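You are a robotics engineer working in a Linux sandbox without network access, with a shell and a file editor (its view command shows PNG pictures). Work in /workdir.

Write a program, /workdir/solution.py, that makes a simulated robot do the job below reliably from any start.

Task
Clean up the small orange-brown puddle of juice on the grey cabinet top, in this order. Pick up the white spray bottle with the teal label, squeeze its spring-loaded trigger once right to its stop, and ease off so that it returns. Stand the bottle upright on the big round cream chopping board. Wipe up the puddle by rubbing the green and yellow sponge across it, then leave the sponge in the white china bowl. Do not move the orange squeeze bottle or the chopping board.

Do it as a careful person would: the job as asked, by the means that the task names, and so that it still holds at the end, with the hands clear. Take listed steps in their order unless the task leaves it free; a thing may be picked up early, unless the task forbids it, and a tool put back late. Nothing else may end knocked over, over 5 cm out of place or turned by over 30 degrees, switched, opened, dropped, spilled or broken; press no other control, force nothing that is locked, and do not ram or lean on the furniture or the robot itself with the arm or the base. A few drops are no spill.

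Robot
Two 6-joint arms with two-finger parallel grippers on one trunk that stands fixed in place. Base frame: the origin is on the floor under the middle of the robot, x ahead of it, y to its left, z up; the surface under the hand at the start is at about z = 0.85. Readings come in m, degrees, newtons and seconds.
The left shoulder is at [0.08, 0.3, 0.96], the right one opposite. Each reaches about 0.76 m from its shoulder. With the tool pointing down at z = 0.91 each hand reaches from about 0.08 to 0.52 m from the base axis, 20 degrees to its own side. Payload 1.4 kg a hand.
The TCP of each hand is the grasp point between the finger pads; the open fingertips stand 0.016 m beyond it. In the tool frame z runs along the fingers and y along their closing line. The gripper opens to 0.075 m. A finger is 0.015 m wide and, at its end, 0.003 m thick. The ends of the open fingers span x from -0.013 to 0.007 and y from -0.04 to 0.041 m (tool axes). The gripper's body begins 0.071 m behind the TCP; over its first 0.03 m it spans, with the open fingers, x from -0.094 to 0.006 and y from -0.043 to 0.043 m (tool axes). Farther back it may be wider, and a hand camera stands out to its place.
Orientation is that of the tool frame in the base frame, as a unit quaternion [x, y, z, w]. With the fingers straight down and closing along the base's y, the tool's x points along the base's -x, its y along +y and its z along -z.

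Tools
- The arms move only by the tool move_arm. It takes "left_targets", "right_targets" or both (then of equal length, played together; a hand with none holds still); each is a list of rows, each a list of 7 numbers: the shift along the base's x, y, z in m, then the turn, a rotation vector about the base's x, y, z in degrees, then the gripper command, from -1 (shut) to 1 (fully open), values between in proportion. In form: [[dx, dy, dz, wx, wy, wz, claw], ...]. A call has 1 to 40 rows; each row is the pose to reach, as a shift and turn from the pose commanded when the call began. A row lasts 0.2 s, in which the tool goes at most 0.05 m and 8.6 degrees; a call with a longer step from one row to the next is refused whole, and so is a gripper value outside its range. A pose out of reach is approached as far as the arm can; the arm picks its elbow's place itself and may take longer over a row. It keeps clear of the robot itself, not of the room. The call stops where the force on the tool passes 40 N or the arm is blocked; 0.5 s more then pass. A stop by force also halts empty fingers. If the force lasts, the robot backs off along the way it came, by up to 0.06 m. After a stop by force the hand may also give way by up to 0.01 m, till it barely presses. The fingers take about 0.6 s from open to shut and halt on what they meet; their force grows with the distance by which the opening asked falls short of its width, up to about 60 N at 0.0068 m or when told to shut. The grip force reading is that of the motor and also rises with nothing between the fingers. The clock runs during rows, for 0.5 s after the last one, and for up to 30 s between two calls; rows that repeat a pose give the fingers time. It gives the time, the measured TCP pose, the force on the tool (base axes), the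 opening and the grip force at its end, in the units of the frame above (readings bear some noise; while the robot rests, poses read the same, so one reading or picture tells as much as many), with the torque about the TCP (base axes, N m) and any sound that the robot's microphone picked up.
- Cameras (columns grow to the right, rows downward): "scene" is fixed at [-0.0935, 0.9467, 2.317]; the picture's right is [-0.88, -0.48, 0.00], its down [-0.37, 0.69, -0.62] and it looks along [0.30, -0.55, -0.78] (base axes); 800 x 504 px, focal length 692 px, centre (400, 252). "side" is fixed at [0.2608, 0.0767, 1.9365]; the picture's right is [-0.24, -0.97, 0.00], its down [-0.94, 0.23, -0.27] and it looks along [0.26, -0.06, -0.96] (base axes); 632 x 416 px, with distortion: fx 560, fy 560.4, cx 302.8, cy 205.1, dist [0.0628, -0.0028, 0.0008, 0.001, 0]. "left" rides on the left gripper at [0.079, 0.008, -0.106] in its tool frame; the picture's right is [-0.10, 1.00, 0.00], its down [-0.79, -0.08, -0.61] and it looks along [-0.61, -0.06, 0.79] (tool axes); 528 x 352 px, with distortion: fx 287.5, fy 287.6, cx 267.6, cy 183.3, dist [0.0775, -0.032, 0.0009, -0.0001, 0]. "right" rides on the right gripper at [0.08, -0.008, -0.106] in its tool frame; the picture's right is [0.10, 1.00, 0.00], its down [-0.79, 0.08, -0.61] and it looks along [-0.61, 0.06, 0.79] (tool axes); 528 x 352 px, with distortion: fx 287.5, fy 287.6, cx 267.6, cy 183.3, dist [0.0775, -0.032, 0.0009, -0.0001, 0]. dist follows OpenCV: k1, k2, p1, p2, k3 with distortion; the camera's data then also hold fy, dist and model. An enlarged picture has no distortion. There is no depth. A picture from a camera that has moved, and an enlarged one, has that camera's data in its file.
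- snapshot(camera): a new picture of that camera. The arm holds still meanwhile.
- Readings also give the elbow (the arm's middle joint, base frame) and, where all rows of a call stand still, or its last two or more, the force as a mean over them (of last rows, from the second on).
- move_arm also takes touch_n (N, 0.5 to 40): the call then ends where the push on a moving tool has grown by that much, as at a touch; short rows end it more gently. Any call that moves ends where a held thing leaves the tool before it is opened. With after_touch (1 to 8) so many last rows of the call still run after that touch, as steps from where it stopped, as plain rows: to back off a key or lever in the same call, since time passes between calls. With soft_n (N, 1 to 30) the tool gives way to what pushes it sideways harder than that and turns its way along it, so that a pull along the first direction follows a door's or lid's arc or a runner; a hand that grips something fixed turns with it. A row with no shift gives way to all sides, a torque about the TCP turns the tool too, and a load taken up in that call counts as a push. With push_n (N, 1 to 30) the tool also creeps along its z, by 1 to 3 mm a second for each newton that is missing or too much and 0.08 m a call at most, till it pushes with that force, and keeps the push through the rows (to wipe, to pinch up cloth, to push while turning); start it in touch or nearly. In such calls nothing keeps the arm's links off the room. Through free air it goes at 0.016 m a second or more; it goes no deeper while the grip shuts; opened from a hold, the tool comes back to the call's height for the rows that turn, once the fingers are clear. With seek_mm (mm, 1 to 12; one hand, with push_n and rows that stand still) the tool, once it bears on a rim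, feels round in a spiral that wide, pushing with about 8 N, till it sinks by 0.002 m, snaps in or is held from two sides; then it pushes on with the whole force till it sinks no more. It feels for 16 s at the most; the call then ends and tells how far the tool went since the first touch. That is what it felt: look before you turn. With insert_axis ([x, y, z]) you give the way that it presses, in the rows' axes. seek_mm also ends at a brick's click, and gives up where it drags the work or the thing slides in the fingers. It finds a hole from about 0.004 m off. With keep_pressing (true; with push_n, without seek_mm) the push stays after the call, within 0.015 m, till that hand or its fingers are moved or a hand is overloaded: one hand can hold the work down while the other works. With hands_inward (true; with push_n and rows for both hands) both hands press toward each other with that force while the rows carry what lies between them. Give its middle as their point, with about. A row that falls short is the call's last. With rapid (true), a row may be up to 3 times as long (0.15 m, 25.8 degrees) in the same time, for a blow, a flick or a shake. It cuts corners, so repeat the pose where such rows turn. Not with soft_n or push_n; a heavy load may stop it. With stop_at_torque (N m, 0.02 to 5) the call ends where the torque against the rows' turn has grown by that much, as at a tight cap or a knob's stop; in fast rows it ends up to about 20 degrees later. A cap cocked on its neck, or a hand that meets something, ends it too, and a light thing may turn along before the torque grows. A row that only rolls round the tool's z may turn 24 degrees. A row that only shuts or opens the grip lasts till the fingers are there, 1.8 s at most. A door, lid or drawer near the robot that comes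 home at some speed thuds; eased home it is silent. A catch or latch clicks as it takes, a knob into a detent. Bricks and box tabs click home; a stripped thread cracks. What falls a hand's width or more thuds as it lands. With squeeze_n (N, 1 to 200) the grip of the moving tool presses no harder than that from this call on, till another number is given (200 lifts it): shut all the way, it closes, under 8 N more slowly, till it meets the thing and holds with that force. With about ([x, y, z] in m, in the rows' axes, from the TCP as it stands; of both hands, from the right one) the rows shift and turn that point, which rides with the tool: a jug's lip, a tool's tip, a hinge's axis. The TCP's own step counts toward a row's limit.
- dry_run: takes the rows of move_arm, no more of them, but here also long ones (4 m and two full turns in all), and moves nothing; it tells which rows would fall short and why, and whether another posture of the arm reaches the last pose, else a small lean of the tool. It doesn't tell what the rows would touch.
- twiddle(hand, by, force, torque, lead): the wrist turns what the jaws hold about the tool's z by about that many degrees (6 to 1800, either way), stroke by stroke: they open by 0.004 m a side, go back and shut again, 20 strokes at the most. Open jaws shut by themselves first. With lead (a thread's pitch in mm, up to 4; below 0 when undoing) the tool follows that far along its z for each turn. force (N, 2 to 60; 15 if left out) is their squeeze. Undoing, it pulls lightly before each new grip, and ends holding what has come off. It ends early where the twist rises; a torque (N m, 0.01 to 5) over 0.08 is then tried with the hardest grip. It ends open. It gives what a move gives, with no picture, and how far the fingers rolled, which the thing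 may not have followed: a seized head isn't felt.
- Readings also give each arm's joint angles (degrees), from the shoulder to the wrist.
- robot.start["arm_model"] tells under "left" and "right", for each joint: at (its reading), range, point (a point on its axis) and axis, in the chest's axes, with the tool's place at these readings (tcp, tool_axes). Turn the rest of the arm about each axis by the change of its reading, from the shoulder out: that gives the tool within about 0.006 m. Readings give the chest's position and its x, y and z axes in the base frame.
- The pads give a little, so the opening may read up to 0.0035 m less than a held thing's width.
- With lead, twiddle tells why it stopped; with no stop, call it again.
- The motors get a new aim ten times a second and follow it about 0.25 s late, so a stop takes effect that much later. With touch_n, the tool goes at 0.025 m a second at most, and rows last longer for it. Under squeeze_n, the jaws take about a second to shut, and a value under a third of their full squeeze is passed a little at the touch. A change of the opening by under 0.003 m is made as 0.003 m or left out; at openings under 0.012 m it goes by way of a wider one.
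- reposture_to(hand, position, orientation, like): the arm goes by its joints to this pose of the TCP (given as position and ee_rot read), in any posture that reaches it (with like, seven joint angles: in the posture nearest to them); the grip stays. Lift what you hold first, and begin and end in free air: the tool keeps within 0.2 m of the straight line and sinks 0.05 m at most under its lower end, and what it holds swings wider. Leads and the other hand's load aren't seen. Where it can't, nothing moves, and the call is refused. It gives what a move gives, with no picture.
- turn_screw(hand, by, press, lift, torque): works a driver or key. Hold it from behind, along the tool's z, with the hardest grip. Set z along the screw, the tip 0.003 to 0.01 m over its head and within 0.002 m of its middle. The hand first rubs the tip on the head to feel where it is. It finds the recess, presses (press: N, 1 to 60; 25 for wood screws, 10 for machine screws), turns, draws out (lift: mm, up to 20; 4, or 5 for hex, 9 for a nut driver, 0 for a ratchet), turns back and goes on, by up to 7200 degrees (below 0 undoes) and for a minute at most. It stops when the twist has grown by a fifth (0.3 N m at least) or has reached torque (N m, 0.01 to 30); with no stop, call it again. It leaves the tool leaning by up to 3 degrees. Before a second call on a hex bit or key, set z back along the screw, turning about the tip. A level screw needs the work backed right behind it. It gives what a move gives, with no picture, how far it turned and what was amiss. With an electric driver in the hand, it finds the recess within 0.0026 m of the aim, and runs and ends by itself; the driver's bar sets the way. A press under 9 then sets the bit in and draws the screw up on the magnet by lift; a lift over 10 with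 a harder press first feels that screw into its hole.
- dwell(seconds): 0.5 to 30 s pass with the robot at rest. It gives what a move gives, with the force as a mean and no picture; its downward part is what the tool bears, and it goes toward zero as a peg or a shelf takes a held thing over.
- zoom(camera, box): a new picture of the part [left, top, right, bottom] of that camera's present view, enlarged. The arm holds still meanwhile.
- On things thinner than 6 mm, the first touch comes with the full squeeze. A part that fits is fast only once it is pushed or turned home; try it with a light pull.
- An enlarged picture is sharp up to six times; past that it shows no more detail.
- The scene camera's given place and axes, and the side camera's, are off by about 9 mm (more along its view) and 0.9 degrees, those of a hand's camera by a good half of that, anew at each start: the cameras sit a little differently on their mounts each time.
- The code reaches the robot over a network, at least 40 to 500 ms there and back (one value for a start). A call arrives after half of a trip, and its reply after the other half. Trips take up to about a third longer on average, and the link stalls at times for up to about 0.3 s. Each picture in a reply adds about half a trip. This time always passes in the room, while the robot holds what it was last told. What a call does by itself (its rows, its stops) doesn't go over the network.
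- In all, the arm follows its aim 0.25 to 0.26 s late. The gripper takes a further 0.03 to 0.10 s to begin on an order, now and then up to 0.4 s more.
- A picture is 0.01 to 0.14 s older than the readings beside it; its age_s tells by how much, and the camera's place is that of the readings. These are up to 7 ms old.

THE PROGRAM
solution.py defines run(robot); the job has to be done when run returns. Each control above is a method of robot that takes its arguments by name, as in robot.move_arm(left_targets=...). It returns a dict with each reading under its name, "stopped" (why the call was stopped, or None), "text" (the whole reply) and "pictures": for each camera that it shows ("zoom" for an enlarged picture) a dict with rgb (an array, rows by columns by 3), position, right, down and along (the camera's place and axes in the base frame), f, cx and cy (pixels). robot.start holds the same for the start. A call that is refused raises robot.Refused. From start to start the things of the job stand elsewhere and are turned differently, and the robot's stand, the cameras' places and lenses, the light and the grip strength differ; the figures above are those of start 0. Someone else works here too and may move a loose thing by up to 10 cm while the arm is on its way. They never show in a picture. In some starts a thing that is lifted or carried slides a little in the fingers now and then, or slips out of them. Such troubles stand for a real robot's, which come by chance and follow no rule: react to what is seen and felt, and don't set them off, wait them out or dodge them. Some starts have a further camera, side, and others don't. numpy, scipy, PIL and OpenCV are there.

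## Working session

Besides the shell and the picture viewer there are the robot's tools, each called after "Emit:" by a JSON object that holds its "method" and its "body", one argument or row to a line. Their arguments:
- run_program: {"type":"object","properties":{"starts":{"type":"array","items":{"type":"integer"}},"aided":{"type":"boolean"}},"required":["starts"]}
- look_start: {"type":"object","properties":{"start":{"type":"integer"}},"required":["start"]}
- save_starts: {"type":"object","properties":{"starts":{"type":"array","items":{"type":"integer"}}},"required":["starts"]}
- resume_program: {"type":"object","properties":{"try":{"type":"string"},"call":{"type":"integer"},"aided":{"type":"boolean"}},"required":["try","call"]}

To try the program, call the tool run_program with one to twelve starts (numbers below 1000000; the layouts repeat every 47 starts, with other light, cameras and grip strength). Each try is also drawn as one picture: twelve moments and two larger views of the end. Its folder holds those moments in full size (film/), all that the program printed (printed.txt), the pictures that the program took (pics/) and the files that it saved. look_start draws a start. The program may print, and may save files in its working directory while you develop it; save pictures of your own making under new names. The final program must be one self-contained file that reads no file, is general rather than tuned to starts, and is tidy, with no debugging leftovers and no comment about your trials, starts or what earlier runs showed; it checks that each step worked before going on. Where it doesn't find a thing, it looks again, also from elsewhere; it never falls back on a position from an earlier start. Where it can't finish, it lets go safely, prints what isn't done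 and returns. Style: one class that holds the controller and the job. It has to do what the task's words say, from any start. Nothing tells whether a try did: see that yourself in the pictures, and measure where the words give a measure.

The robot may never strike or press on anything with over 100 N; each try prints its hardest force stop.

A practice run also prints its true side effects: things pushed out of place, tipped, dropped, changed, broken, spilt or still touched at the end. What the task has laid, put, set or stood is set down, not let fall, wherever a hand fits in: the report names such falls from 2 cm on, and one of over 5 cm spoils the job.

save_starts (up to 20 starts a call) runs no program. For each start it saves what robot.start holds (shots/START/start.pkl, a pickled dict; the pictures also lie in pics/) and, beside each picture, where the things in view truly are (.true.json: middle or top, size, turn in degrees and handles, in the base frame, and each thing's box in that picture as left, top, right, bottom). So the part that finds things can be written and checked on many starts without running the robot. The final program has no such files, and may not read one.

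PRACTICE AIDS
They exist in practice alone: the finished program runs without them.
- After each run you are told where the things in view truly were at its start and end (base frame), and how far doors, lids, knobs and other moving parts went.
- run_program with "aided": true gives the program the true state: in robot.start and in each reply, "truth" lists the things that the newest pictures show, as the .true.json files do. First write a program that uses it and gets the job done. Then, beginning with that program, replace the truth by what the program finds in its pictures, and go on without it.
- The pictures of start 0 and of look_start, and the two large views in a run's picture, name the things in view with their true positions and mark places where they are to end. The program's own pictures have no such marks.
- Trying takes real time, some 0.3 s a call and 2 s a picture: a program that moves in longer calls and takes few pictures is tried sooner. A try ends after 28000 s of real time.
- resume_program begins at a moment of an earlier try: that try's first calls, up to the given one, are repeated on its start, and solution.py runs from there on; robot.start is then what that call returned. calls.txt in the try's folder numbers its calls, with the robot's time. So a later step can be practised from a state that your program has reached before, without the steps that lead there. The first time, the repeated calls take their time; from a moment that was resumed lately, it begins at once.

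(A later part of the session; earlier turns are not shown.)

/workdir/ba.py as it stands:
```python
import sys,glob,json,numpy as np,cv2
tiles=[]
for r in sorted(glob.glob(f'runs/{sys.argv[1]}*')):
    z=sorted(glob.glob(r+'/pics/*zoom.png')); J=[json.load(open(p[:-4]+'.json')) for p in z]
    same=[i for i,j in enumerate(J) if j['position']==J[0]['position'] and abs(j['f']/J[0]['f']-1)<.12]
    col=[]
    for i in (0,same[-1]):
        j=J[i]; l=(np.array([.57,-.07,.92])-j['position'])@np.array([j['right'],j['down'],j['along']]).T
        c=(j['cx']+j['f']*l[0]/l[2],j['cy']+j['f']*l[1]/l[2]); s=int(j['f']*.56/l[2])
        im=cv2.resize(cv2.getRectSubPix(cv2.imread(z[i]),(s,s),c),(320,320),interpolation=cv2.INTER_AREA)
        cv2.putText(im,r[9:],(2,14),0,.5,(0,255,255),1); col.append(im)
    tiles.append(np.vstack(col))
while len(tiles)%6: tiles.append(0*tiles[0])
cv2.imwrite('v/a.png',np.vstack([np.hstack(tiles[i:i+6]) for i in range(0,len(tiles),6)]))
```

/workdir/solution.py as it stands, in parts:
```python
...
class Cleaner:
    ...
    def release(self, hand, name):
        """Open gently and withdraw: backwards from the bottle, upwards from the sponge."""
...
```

Emit:
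{"method": "run_program", "body": {
  "starts": [152,153,154,155,156,157,158,159,160,161,162,163]
}}

```text
start 152: the program ran to its end; ended at 181 s after 88 calls; force stops 0; side effects: none; picture: runs/051_start152/film.png
truly, at the start (base frame, m): spray bottle middle [0.601, -0.107, 0.985], turned 178.0 degrees; spray bottle trigger middle [0.638, -0.108, 1.075], turned to -0.0 degrees (shut 0.0, open 20.0); chopping board middle [0.586, 0.195, 0.858], turned -84.0 degrees; sponge middle [0.466, -0.232, 0.866]; china bowl middle [0.605, -0.23, 0.878], turned -90.0 degrees; chilli squeeze bottle middle [0.54, -0.355, 0.955], turned -107.0 degrees; cabinet drawer middle [0.499, 0.233, 0.688], slid to 0.0 (shut 0.0, open 0.26); freezer door middle [0.287, -0.665, 1.005], turned to 0.0 degrees (shut 0.0, open 110.0); sink scraper middle [0.578, 0.496, 0.859], turned -88.0 degrees; spice jar middle [0.465, -0.446, 1.278], turned -115.0 degrees; spice jar middle [0.413, -0.478, 1.28], turned -118.0 degrees; tall cabinet door middle [0.394, -0.171, 0.466], turned to 0.0 degrees (shut 0.0, open 88.0)
truly, at the end (base frame, m): spray bottle middle [0.555, 0.155, 1.001], turned -140.0 degrees; spray bottle trigger middle [0.584, 0.179, 1.092], turned to -0.0 degrees (shut 0.0, open 20.0); chopping board middle [0.586, 0.195, 0.858], turned -84.0 degrees; sponge middle [0.603, -0.236, 0.877]; china bowl middle [0.605, -0.23, 0.878], turned -90.0 degrees; chilli squeeze bottle middle [0.54, -0.355, 0.955], turned -107.0 degrees; spice jar middle [0.465, -0.446, 1.278], turned -115.0 degrees; spice jar middle [0.413, -0.478, 1.28], turned -118.0 degrees; spice jar lid middle [0.465, -0.446, 1.323], turned -115.0 degrees; spice jar lid middle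 [0.413, -0.478, 1.327], turned -118.0 degrees; spice jar middle [0.392, -0.54, 1.278], turned -132.0 degrees; cabinet drawer middle [0.499, 0.233, 0.688], slid to 0.0 (shut 0.0, open 0.26); spice jar middle [0.52, -0.483, 1.284], turned -110.0 degrees; spice jar middle [0.472, -0.522, 1.28], turned -120.0 degrees; sink scraper middle [0.578, 0.496, 0.859], turned -88.0 degrees; spice jar lid middle [0.392, -0.54, 1.323], turned -132.0 degrees
truly, parts that move: spray bottle trigger turns from 0 (shut) to 20 (open) degrees: -0 at the start, -0 to 20 on the way, -0 at the end; cabinet drawer slides from 0 (shut) to 260 (open) mm: 0 at the start, 0 to 0 on the way, 0 at the end; freezer door turns from 0 (shut) to 110 (open) degrees: 0 at the start, 0 to 0 on the way, 0 at the end; tall cabinet door turns from 0 (shut) to 88 (open) degrees: 0 at the start, 0 to 0 on the way, 0 at the end
The job is done.

start 153: the program ran to its end; ended at 196 s after 95 calls; force stops 0; side effects: none; picture: runs/051_start153/film.png
truly, at the start (base frame, m): spray bottle middle [0.655, -0.08, 0.985], turned 11.0 degrees; spray bottle trigger middle [0.619, -0.088, 1.075], turned to -0.0 degrees (shut 0.0, open 20.0); chopping board middle [0.593, 0.223, 0.858], turned -163.0 degrees; sponge middle [0.53, -0.238, 0.866]; china bowl middle [0.73, -0.282, 0.878], turned 68.0 degrees; chilli squeeze bottle middle [0.467, -0.359, 0.956], turned 5.0 degrees; cabinet drawer middle [0.549, 0.233, 0.688], slid to 0.0 (shut 0.0, open 0.26); sink scraper middle [0.628, 0.496, 0.859], turned -88.0 degrees; freezer door middle [0.337, -0.665, 1.005], turned to 0.0 degrees (shut 0.0, open 110.0)
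truly, at the end (base frame, m): spray bottle middle [0.545, 0.177, 1.001], turned 40.0 degrees; spray bottle trigger middle [0.517, 0.154, 1.092], turned to -0.0 degrees (shut 0.0, open 20.0); chopping board middle [0.593, 0.223, 0.858], turned -163.0 degrees; sponge middle [0.736, -0.287, 0.878]; china bowl middle [0.73, -0.282, 0.878], turned 68.0 degrees; chilli squeeze bottle middle [0.467, -0.359, 0.956], turned 5.0 degrees; spice jar middle [0.463, -0.478, 1.28], turned -118.0 degrees; spice jar middle [0.515, -0.446, 1.278], turned -115.0 degrees; spice jar lid middle [0.463, -0.478, 1.327], turned -118.0 degrees; spice jar lid middle [0.515, -0.446, 1.323], turned -115.0 degrees; spice jar middle [0.442, -0.54, 1.278], turned -132.0 degrees; spice jar middle [0.522, -0.522, 1.28], turned -120.0 degrees; spice jar middle [0.57, -0.483, 1.284], turned -110.0 degrees; freezer door middle [0.337, -0.665, 1.005], turned to 0.0 degrees (shut 0.0, open 110.0)
truly, parts that move: spray bottle trigger turns from 0 (shut) to 20 (open) degrees: -0 at the start, -0 to 20 on the way, -0 at the end; cabinet drawer slides from 0 (shut) to 260 (open) mm: 0 at the start, 0 to 0 on the way, 0 at the end; freezer door turns from 0 (shut) to 110 (open) degrees: 0 at the start, 0 to 0 on the way, 0 at the end; tall cabinet door turns from 0 (shut) to 88 (open) degrees: 0 at the start, 0 to 0 on the way, 0 at the end
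The job is done.

start 154: the program ran to its end; ended at 164 s after 84 calls; force stops 0; side effects: none; picture: runs/051_start154/film.png
truly, at the start (base frame, m): spray bottle middle [0.656, -0.072, 0.985], turned -168.0 degrees; spray bottle trigger middle [0.692, -0.065, 1.075], turned to -0.0 degrees (shut 0.0, open 20.0); chopping board middle [0.636, 0.211, 0.858], turned 172.0 degrees; sponge middle [0.481, -0.195, 0.867]; china bowl middle [0.673, -0.32, 0.878], turned 83.0 degrees; chilli squeeze bottle middle [0.477, -0.347, 0.956], turned 98.0 degrees; cabinet drawer middle [0.549, 0.233, 0.688], slid to 0.0 (shut 0.0, open 0.26); sink scraper middle [0.628, 0.496, 0.859], turned -88.0 degrees; freezer door middle [0.337, -0.665, 1.005], turned to 0.0 degrees (shut 0.0, open 110.0)
truly, at the end (base frame, m): spray bottle middle [0.6, 0.148, 1.001], turned -136.0 degrees; spray bottle trigger middle [0.626, 0.174, 1.092], turned to -0.0 degrees (shut 0.0, open 20.0); chopping board middle [0.636, 0.211, 0.858], turned 172.0 degrees; sponge middle [0.674, -0.32, 0.877]; china bowl middle [0.673, -0.32, 0.878], turned 83.0 degrees; chilli squeeze bottle middle [0.477, -0.347, 0.956], turned 98.0 degrees; spice jar middle [0.463, -0.478, 1.28], turned -118.0 degrees; spice jar middle [0.515, -0.446, 1.278], turned -115.0 degrees; spice jar lid middle [0.463, -0.478, 1.327], turned -118.0 degrees; spice jar lid middle [0.515, -0.446, 1.323], turned -115.0 degrees; spice jar middle [0.442, -0.54, 1.278], turned -132.0 degrees; spice jar middle [0.522, -0.522, 1.28], turned -120.0 degrees; spice jar middle [0.57, -0.483, 1.284], turned -110.0 degrees; freezer door middle [0.337, -0.665, 1.005], turned to 0.0 degrees (shut 0.0,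 open 110.0); cabinet drawer middle [0.549, 0.233, 0.688], slid to 0.0 (shut 0.0, open 0.26)
truly, parts that move: spray bottle trigger turns from 0 (shut) to 20 (open) degrees: -0 at the start, -0 to 20 on the way, -0 at the end; cabinet drawer slides from 0 (shut) to 260 (open) mm: 0 at the start, 0 to 0 on the way, 0 at the end; freezer door turns from 0 (shut) to 110 (open) degrees: 0 at the start, 0 to 0 on the way, 0 at the end; tall cabinet door turns from 0 (shut) to 88 (open) degrees: 0 at the start, 0 to 0 on the way, 0 at the end
The job is done.

start 155: the program ran to its end; ended at 159 s after 86 calls; force stops 0; side effects: none; picture: runs/051_start155/film.png
truly, at the start (base frame, m): spray bottle middle [0.695, -0.046, 0.985], turned -168.0 degrees; spray bottle trigger middle [0.731, -0.038, 1.075], turned to -0.0 degrees (shut 0.0, open 20.0); chopping board middle [0.636, 0.255, 0.858], turned -78.0 degrees; sponge middle [0.532, -0.175, 0.867]; china bowl middle [0.738, -0.22, 0.878], turned 108.0 degrees; chilli squeeze bottle middle [0.532, -0.257, 0.956], turned 174.0 degrees; cabinet drawer middle [0.599, 0.283, 0.688], slid to 0.0 (shut 0.0, open 0.26); sink scraper middle [0.678, 0.546, 0.859], turned -88.0 degrees; freezer door middle [0.387, -0.615, 1.005], turned to 0.0 degrees (shut 0.0, open 110.0); tall cabinet door middle [0.494, -0.121, 0.466], turned to 0.0 degrees (shut 0.0, open 88.0)
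truly, at the end (base frame, m): spray bottle middle [0.595, 0.203, 1.001], turned -139.0 degrees; spray bottle trigger middle [0.623, 0.227, 1.092], turned to -0.0 degrees (shut 0.0, open 20.0); chopping board middle [0.636, 0.255, 0.858], turned -78.0 degrees; sponge middle [0.738, -0.213, 0.877]; china bowl middle [0.735, -0.208, 0.878], turned 96.0 degrees; chilli squeeze bottle middle [0.532, -0.257, 0.956], turned 174.0 degrees; spice jar middle [0.513, -0.428, 1.28], turned -118.0 degrees; spice jar middle [0.565, -0.396, 1.278], turned -115.0 degrees; freezer door middle [0.387, -0.615, 1.005], turned to 0.0 degrees (shut 0.0, open 110.0); spice jar lid middle [0.513, -0.428, 1.327], turned -118.0 degrees; spice jar lid middle [0.565, -0.396, 1.323], turned -115.0 degrees; spice jar lid middle [0.492, -0.49, 1.323], turned -132.0 degrees
truly, parts that move: spray bottle trigger turns from 0 (shut) to 20 (open) degrees: -0 at the start, -0 to 20 on the way, -0 at the end; cabinet drawer slides from 0 (shut) to 260 (open) mm: 0 at the start, 0 to 0 on the way, 0 at the end; freezer door turns from 0 (shut) to 110 (open) degrees: 0 at the start, 0 to 0 on the way, 0 at the end; tall cabinet door turns from 0 (shut) to 88 (open) degrees: 0 at the start, 0 to 0 on the way, 0 at the end
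The job is done.

start 156: the program ran to its end; ended at 164 s after 89 calls; force stops 0; side effects: none; picture: runs/051_start156/film.png
truly, at the start (base frame, m): spray bottle middle [0.648, -0.087, 0.985], turned 32.0 degrees; spray bottle trigger middle [0.617, -0.107, 1.075], turned to -0.0 degrees (shut 0.0, open 20.0); chopping board middle [0.643, 0.213, 0.858], turned -4.0 degrees; sponge middle [0.561, -0.192, 0.866]; china bowl middle [0.712, -0.302, 0.878], turned 178.0 degrees; chilli squeeze bottle middle [0.504, -0.28, 0.955], turned 122.0 degrees; cabinet drawer middle [0.549, 0.233, 0.688], slid to 0.0 (shut 0.0, open 0.26); sink scraper middle [0.628, 0.496, 0.859], turned -88.0 degrees; freezer door middle [0.337, -0.665, 1.005], turned to 0.0 degrees (shut 0.0, open 110.0)
truly, at the end (base frame, m): spray bottle middle [0.59, 0.161, 1.001], turned 42.0 degrees; spray bottle trigger middle [0.562, 0.136, 1.092], turned to -0.0 degrees (shut 0.0, open 20.0); chopping board middle [0.643, 0.213, 0.858], turned -4.0 degrees; sponge middle [0.716, -0.299, 0.877]; china bowl middle [0.712, -0.302, 0.878], turned 178.0 degrees; chilli squeeze bottle middle [0.504, -0.28, 0.955], turned 122.0 degrees; spice jar middle [0.463, -0.478, 1.28], turned -118.0 degrees; spice jar middle [0.515, -0.446, 1.278], turned -115.0 degrees; spice jar lid middle [0.463, -0.478, 1.327], turned -118.0 degrees; spice jar lid middle [0.515, -0.446, 1.323], turned -115.0 degrees; cabinet drawer middle [0.549, 0.233, 0.688], slid to 0.0 (shut 0.0, open 0.26); spice jar middle [0.57, -0.483, 1.284], turned -110.0 degrees; freezer door middle [0.337, -0.665, 1.005], turned to 0.0 degrees (shut 0.0, open 110.0)
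truly, parts that move: spray bottle trigger turns from 0 (shut) to 20 (open) degrees: -0 at the start, -0 to 20 on the way, -0 at the end; cabinet drawer slides from 0 (shut) to 260 (open) mm: 0 at the start, 0 to 0 on the way, 0 at the end; freezer door turns from 0 (shut) to 110 (open) degrees: 0 at the start, 0 to 0 on the way, 0 at the end; tall cabinet door turns from 0 (shut) to 88 (open) degrees: 0 at the start, 0 to 0 on the way, 0 at the end
The job is done.

start 157: the program ran to its end; ended at 170 s after 84 calls; force stops 0; side effects: none; picture: runs/051_start157/film.png
truly, at the start (base frame, m): spray bottle middle [0.611, -0.118, 0.985], turned 157.0 degrees; spray bottle trigger middle [0.645, -0.132, 1.075], turned to -0.0 degrees (shut 0.0, open 20.0); chopping board middle [0.588, 0.166, 0.858], turned 82.0 degrees; sponge middle [0.464, -0.294, 0.866]; china bowl middle [0.694, -0.361, 0.878], turned -83.0 degrees; chilli squeeze bottle middle [0.502, -0.406, 0.955], turned -156.0 degrees; cabinet drawer middle [0.499, 0.183, 0.688], slid to 0.0 (shut 0.0, open 0.26); sink scraper middle [0.578, 0.446, 0.859], turned -88.0 degrees; dish soap bottle middle [0.732, 0.482, 0.957], turned -40.0 degrees; tall cabinet door middle [0.394, -0.221, 0.466], turned to 0.0 degrees (shut 0.0, open 88.0); freezer door middle [0.287, -0.715, 1.005], turned to 0.0 degrees (shut 0.0, open 110.0)
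truly, at the end (base frame, m): spray bottle middle [0.568, 0.151, 1.001], turned -139.0 degrees; spray bottle trigger middle [0.595, 0.175, 1.092], turned to -0.0 degrees (shut 0.0, open 20.0); chopping board middle [0.588, 0.166, 0.858], turned 83.0 degrees; sponge middle [0.698, -0.364, 0.876]; china bowl middle [0.694, -0.361, 0.878], turned -83.0 degrees; chilli squeeze bottle middle [0.502, -0.406, 0.955], turned -156.0 degrees; spice jar middle [0.465, -0.496, 1.278], turned -115.0 degrees; spice jar middle [0.413, -0.528, 1.28], turned -118.0 degrees; sink scraper middle [0.578, 0.446, 0.859], turned -88.0 degrees; spice jar lid middle [0.465, -0.496, 1.323], turned -115.0 degrees; spice jar lid middle [0.413, -0.528, 1.327], turned -118.0 degrees; cabinet drawer middle [0.499, 0.183, 0.688], slid to 0.0 (shut 0.0, open 0.26); spice jar middle [0.52, -0.533, 1.284], turned -110.0 degrees
truly, parts that move: spray bottle trigger turns from 0 (shut) to 20 (open) degrees: -0 at the start, -0 to 20 on the way, -0 at the end; cabinet drawer slides from 0 (shut) to 260 (open) mm: 0 at the start, 0 to 0 on the way, 0 at the end; tall cabinet door turns from 0 (shut) to 88 (open) degrees: 0 at the start, 0 to 0 on the way, 0 at the end; freezer door turns from 0 (shut) to 110 (open) degrees: 0 at the start, 0 to 0 on the way, 0 at the end
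The job is done.

start 158: the program ran to its end; ended at 177 s after 106 calls; force stops 0; side effects: none; picture: runs/051_start158/film.png
truly, at the start (base frame, m): spray bottle middle [0.649, -0.125, 0.985], turned -63.0 degrees; spray bottle trigger middle [0.632, -0.092, 1.075], turned to -0.0 degrees (shut 0.0, open 20.0); chopping board middle [0.677, 0.193, 0.858], turned 94.0 degrees; sponge middle [0.507, -0.254, 0.866]; china bowl middle [0.684, -0.355, 0.878], turned 78.0 degrees; chilli squeeze bottle middle [0.485, -0.407, 0.956], turned 82.0 degrees; cabinet drawer middle [0.549, 0.183, 0.688], slid to 0.0 (shut 0.0, open 0.26); sink scraper middle [0.628, 0.446, 0.859], turned -88.0 degrees; dish soap bottle middle [0.782, 0.482, 0.957], turned -40.0 degrees; tall cabinet door middle [0.444, -0.221, 0.466], turned to 0.0 degrees (shut 0.0, open 88.0); freezer door middle [0.337, -0.715, 1.005], turned to 0.0 degrees (shut 0.0, open 110.0)
truly, at the end (base frame, m): spray bottle middle [0.672, 0.175, 1.001], turned -49.0 degrees; spray bottle trigger middle [0.648, 0.203, 1.092], turned to -0.0 degrees (shut 0.0, open 20.0); chopping board middle [0.677, 0.193, 0.858], turned 94.0 degrees; sponge middle [0.69, -0.355, 0.876]; china bowl middle [0.684, -0.355, 0.878], turned 78.0 degrees; chilli squeeze bottle middle [0.485, -0.407, 0.956], turned 82.0 degrees; spice jar middle [0.463, -0.528, 1.28], turned -118.0 degrees; spice jar middle [0.515, -0.496, 1.278], turned -115.0 degrees; spice jar lid middle [0.515, -0.496, 1.323], turned -115.0 degrees; spice jar lid middle [0.463, -0.528, 1.327], turned -118.0 degrees; sink scraper middle [0.628, 0.446, 0.859], turned -88.0 degrees
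truly, parts that move: spray bottle trigger turns from 0 (shut) to 20 (open) degrees: -0 at the start, -0 to 20 on the way, -0 at the end; cabinet drawer slides from 0 (shut) to 260 (open) mm: 0 at the start, 0 to 0 on the way, 0 at the end; tall cabinet door turns from 0 (shut) to 88 (open) degrees: 0 at the start, 0 to 0 on the way, 0 at the end; freezer door turns from 0 (shut) to 110 (open) degrees: 0 at the start, 0 to 0 on the way, 0 at the end; sink tap knob turns from 0 (shut) to 120 (open) degrees: 0 at the start, 0 to 0 on the way, 0 at the end
The job is done.

start 159: the program ran to its end; ended at 195 s after 86 calls; force stops 0; side effects: none; picture: runs/051_start159/film.png
truly, at the start (base frame, m): spray bottle middle [0.69, -0.091, 0.985], turned 45.0 degrees; spray bottle trigger middle [0.664, -0.116, 1.075], turned to -0.0 degrees (shut 0.0, open 20.0); chopping board middle [0.701, 0.207, 0.858], turned 80.0 degrees; sponge middle [0.565, -0.21, 0.866]; china bowl middle [0.699, -0.253, 0.878], turned -177.0 degrees; chilli squeeze bottle middle [0.522, -0.31, 0.956], turned -159.0 degrees; cabinet drawer middle [0.599, 0.233, 0.688], slid to 0.0 (shut 0.0, open 0.26); sink scraper middle [0.678, 0.496, 0.859], turned -88.0 degrees; freezer door middle [0.387, -0.665, 1.005], turned to 0.0 degrees (shut 0.0, open 110.0)
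truly, at the end (base frame, m): spray bottle middle [0.639, 0.137, 1.001], turned 40.0 degrees; spray bottle trigger middle [0.61, 0.113, 1.091], turned to -0.0 degrees (shut 0.0, open 20.0); chopping board middle [0.701, 0.207, 0.858], turned 80.0 degrees; sponge middle [0.704, -0.255, 0.877]; china bowl middle [0.699, -0.253, 0.878], turned -177.0 degrees; chilli squeeze bottle middle [0.522, -0.31, 0.956], turned -159.0 degrees; spice jar middle [0.513, -0.478, 1.28], turned -118.0 degrees; spice jar middle [0.565, -0.446, 1.278], turned -115.0 degrees; spice jar lid middle [0.513, -0.478, 1.327], turned -118.0 degrees; spice jar middle [0.492, -0.54, 1.278], turned -132.0 degrees; spice jar lid middle [0.565, -0.446, 1.323], turned -115.0 degrees
truly, parts that move: spray bottle trigger turns from 0 (shut) to 20 (open) degrees: -0 at the start, -0 to 20 on the way, -0 at the end; cabinet drawer slides from 0 (shut) to 260 (open) mm: 0 at the start, 0 to 0 on the way, 0 at the end; freezer door turns from 0 (shut) to 110 (open) degrees: 0 at the start, 0 to 0 on the way, 0 at the end; tall cabinet door turns from 0 (shut) to 88 (open) degrees: 0 at the start, 0 to 0 on the way, 0 at the end
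The job is done.

start 160: the program ran to its end; ended at 163 s after 90 calls; force stops 0; side effects: none; picture: runs/051_start160/film.png
truly, at the start (base frame, m): spray bottle middle [0.697, -0.077, 0.985], turned 129.0 degrees; spray bottle trigger middle [0.72, -0.105, 1.075], turned to -0.0 degrees (shut 0.0, open 20.0); chopping board middle [0.635, 0.185, 0.858], turned -90.0 degrees; sponge middle [0.529, -0.207, 0.867]; china bowl middle [0.713, -0.32, 0.878], turned 90.0 degrees; chilli squeeze bottle middle [0.52, -0.304, 0.956], turned -86.0 degrees; cabinet drawer middle [0.599, 0.233, 0.688], slid to 0.0 (shut 0.0, open 0.26); sink scraper middle [0.678, 0.496, 0.859], turned -88.0 degrees; freezer door middle [0.387, -0.665, 1.005], turned to 0.0 degrees (shut 0.0, open 110.0)
truly, at the end (base frame, m): spray bottle middle [0.609, 0.174, 1.001], turned -138.0 degrees; spray bottle trigger middle [0.636, 0.199, 1.092], turned to -0.0 degrees (shut 0.0, open 20.0); chopping board middle [0.635, 0.185, 0.858], turned -90.0 degrees; sponge middle [0.716, -0.319, 0.876]; china bowl middle [0.713, -0.32, 0.878], turned 90.0 degrees; chilli squeeze bottle middle [0.52, -0.304, 0.956], turned -86.0 degrees; spice jar middle [0.513, -0.478, 1.28], turned -118.0 degrees; spice jar middle [0.565, -0.446, 1.278], turned -115.0 degrees; spice jar lid middle [0.513, -0.478, 1.327], turned -118.0 degrees; spice jar middle [0.492, -0.54, 1.278], turned -132.0 degrees; spice jar lid middle [0.565, -0.446, 1.323], turned -115.0 degrees
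truly, parts that move: spray bottle trigger turns from 0 (shut) to 20 (open) degrees: -0 at the start, -0 to 20 on the way, -0 at the end; cabinet drawer slides from 0 (shut) to 260 (open) mm: 0 at the start, 0 to 0 on the way, 0 at the end; freezer door turns from 0 (shut) to 110 (open) degrees: 0 at the start, 0 to 0 on the way, 0 at the end; tall cabinet door turns from 0 (shut) to 88 (open) degrees: 0 at the start, 0 to 0 on the way, 0 at the end
The job is done.

start 161: the program ran to its end; ended at 171 s after 95 calls; force stops 0; side effects: none; picture: runs/051_start161/film.png
truly, at the start (base frame, m): spray bottle middle [0.63, -0.1, 0.985], turned -52.0 degrees; spray bottle trigger middle [0.608, -0.071, 1.075], turned to -0.0 degrees (shut 0.0, open 20.0); chopping board middle [0.646, 0.224, 0.858], turned -73.0 degrees; sponge middle [0.49, -0.245, 0.867]; china bowl middle [0.704, -0.312, 0.878], turned -88.0 degrees; chilli squeeze bottle middle [0.465, -0.354, 0.956], turned 124.0 degrees; cabinet drawer middle [0.549, 0.233, 0.688], slid to 0.0 (shut 0.0, open 0.26); sink scraper middle [0.628, 0.496, 0.859], turned -88.0 degrees; freezer door middle [0.337, -0.665, 1.005], turned to 0.0 degrees (shut 0.0, open 110.0); dish soap bottle middle [0.782, 0.532, 0.957], turned -40.0 degrees
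truly, at the end (base frame, m): spray bottle middle [0.653, 0.2, 1.001], turned -46.0 degrees; spray bottle trigger middle [0.628, 0.226, 1.092], turned to -0.0 degrees (shut 0.0, open 20.0); chopping board middle [0.646, 0.224, 0.858], turned -73.0 degrees; sponge middle [0.705, -0.315, 0.877]; china bowl middle [0.704, -0.312, 0.878], turned -88.0 degrees; chilli squeeze bottle middle [0.465, -0.354, 0.956], turned 124.0 degrees; spice jar middle [0.463, -0.478, 1.28], turned -118.0 degrees; spice jar middle [0.515, -0.446, 1.278], turned -115.0 degrees; spice jar lid middle [0.463, -0.478, 1.327], turned -118.0 degrees; spice jar lid middle [0.515, -0.446, 1.323], turned -115.0 degrees; spice jar middle [0.442, -0.54, 1.278], turned -132.0 degrees; cabinet drawer middle [0.549, 0.233, 0.688], slid to 0.0 (shut 0.0, open 0.26); spice jar lid middle [0.442, -0.54, 1.323], turned -132.0 degrees; spice jar middle [0.522, -0.522, 1.28], turned -120.0 degrees; spice jar middle [0.57, -0.483, 1.284], turned -110.0 degrees; freezer door middle [0.337, -0.665, 1.005], turned to 0.0 degrees (shut 0.0, open 110.0)
truly, parts that move: spray bottle trigger turns from 0 (shut) to 20 (open) degrees: -0 at the start, -0 to 20 on the way, -0 at the end; cabinet drawer slides from 0 (shut) to 260 (open) mm: 0 at the start, 0 to 0 on the way, 0 at the end; freezer door turns from 0 (shut) to 110 (open) degrees: 0 at the start, 0 to 0 on the way, 0 at the end; sink tap knob turns from 0 (shut) to 120 (open) degrees: 0 at the start, 0 to 0 on the way, 0 at the end; tall cabinet door turns from 0 (shut) to 88 (open) degrees: 0 at the start, 0 to 0 on the way, 0 at the end
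The job is done.

start 162: the program ran to its end; ended at 176 s after 103 calls; force stops 0; side effects: none; picture: runs/051_start162/film.png
truly, at the start (base frame, m): spray bottle middle [0.641, -0.092, 0.985], turned 3.0 degrees; spray bottle trigger middle [0.604, -0.094, 1.075], turned to -0.0 degrees (shut 0.0, open 20.0); chopping board middle [0.654, 0.232, 0.858], turned 9.0 degrees; sponge middle [0.502, -0.209, 0.866]; china bowl middle [0.684, -0.308, 0.878], turned -107.0 degrees; chilli squeeze bottle middle [0.527, -0.345, 0.955], turned -85.0 degrees; cabinet drawer middle [0.549, 0.233, 0.688], slid to 0.0 (shut 0.0, open 0.26); sink scraper middle [0.628, 0.496, 0.859], turned -88.0 degrees; freezer door middle [0.337, -0.665, 1.005], turned to 0.0 degrees (shut 0.0, open 110.0)
truly, at the end (base frame, m): spray bottle middle [0.608, 0.162, 1.001], turned 38.0 degrees; spray bottle trigger middle [0.579, 0.14, 1.091], turned to -0.0 degrees (shut 0.0, open 20.0); chopping board middle [0.654, 0.232, 0.858], turned 9.0 degrees; sponge middle [0.683, -0.303, 0.878]; china bowl middle [0.684, -0.305, 0.878], turned -110.0 degrees; chilli squeeze bottle middle [0.527, -0.345, 0.955], turned -85.0 degrees; spice jar middle [0.463, -0.478, 1.28], turned -118.0 degrees; spice jar middle [0.515, -0.446, 1.278], turned -115.0 degrees; spice jar lid middle [0.463, -0.478, 1.327], turned -118.0 degrees; spice jar lid middle [0.515, -0.446, 1.323], turned -115.0 degrees; spice jar middle [0.442, -0.54, 1.278], turned -132.0 degrees; cabinet drawer middle [0.549, 0.233, 0.688], slid to 0.0 (shut 0.0, open 0.26); spice jar middle [0.522, -0.522, 1.28], turned -120.0 degrees; freezer door middle [0.337, -0.665, 1.005], turned to 0.0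 degrees (shut 0.0, open 110.0); spice jar middle [0.57, -0.483, 1.284], turned -110.0 degrees
truly, parts that move: spray bottle trigger turns from 0 (shut) to 20 (open) degrees: -0 at the start, -0 to 20 on the way, -0 at the end; cabinet drawer slides from 0 (shut) to 260 (open) mm: 0 at the start, 0 to 0 on the way, 0 at the end; freezer door turns from 0 (shut) to 110 (open) degrees: 0 at the start, 0 to 0 on the way, 0 at the end; tall cabinet door turns from 0 (shut) to 88 (open) degrees: 0 at the start, 0 to 0 on the way, 0 at the end
The spray bottle slipped out of the right hand.
The job is done.

start 163: the program ran to its end; ended at 197 s after 92 calls; force stops 0; side effects: none; picture: runs/051_start163/film.png
truly, at the start (base frame, m): spray bottle middle [0.625, -0.077, 0.985], turned -90.0 degrees; spray bottle trigger middle [0.625, -0.041, 1.075], turned to -0.0 degrees (shut 0.0, open 20.0); chopping board middle [0.661, 0.203, 0.858], turned 12.0 degrees; sponge middle [0.491, -0.232, 0.867]; china bowl middle [0.685, -0.294, 0.878], turned -154.0 degrees; chilli squeeze bottle middle [0.474, -0.347, 0.956], turned -70.0 degrees; cabinet drawer middle [0.549, 0.233, 0.688], slid to 0.0 (shut 0.0, open 0.26); sink scraper middle [0.628, 0.496, 0.859], turned -88.0 degrees; freezer door middle [0.337, -0.665, 1.005], turned to 0.0 degrees (shut 0.0, open 110.0)
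truly, at the end (base frame, m): spray bottle middle [0.655, 0.191, 1.001], turned -49.0 degrees; spray bottle trigger middle [0.631, 0.219, 1.091], turned to -0.0 degrees (shut 0.0, open 20.0); chopping board middle [0.661, 0.203, 0.858], turned 12.0 degrees; sponge middle [0.688, -0.295, 0.875]; china bowl middle [0.685, -0.294, 0.878], turned -154.0 degrees; chilli squeeze bottle middle [0.474, -0.347, 0.956], turned -70.0 degrees; spice jar middle [0.463, -0.478, 1.28], turned -118.0 degrees; spice jar middle [0.515, -0.446, 1.278], turned -115.0 degrees; spice jar lid middle [0.463, -0.478, 1.327], turned -118.0 degrees; spice jar lid middle [0.515, -0.446, 1.323], turned -115.0 degrees; spice jar middle [0.442, -0.54, 1.278], turned -132.0 degrees; spice jar lid middle [0.442, -0.54, 1.323], turned -132.0 degrees; spice jar middle [0.522, -0.522, 1.28], turned -120.0 degrees; spice jar middle [0.57, -0.483, 1.284], turned -110.0 degrees; cabinet drawer middle [0.549, 0.233, 0.688], slid to 0.0 (shut 0.0, open 0.26)
truly, parts that move: spray bottle trigger turns from 0 (shut) to 20 (open) degrees: -0 at the start, -0 to 20 on the way, -0 at the end; cabinet drawer slides from 0 (shut) to 260 (open) mm: 0 at the start, 0 to 0 on the way, 0 at the end; freezer door turns from 0 (shut) to 110 (open) degrees: 0 at the start, 0 to 0 on the way, 0 at the end; sink tap knob turns from 0 (shut) to 120 (open) degrees: 0 at the start, 0 to 0 on the way, 0 at the end; tall cabinet door turns from 0 (shut) to 88 (open) degrees: 0 at the start, 0 to 0 on the way, 0 at the end
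The job is done.
```

```bash
cd /workdir && python ba.py 051
head -c 600 runs/051_start162/calls.txt; grep -l "leant" runs/051_*/calls.txt
```

```text
1 14.6 s move_arm
2 17.2 s move_arm
3 17.3 s snapshot
4 20.4 s move_arm
5 23.5 s move_arm
6 23.6 s snapshot
7 24.5 s zoom
8 24.7 s zoom
9 36.5 s zoom
10 37.1 s zoom
11 37.3 s zoom
12 37.6 s zoom
13 38.3 s zoom
14 41.4 s move_arm
15 41.5 s zoom
16 42.0 s snapshot
17 44.0 s move_arm
18 44.2 s snapshot
19 47.0 s move_arm
20 47.1 s snapshot
21 48.1 s move_arm
22 48.2 s snapshot
23 49.9 s move_arm
24 53.2 s move_arm
25 54.7 s move_arm
26 57.1 s move_arm
27 57.2 s zoom
28 60.4 s move_arm
29 60.5 s zoom
30 61.1 s zoom
31 64.0 s move_arm
32 64.1 s zoom
33 64.6 s snapshot
34 66.6 s move_arm
35 66.8 s s
```

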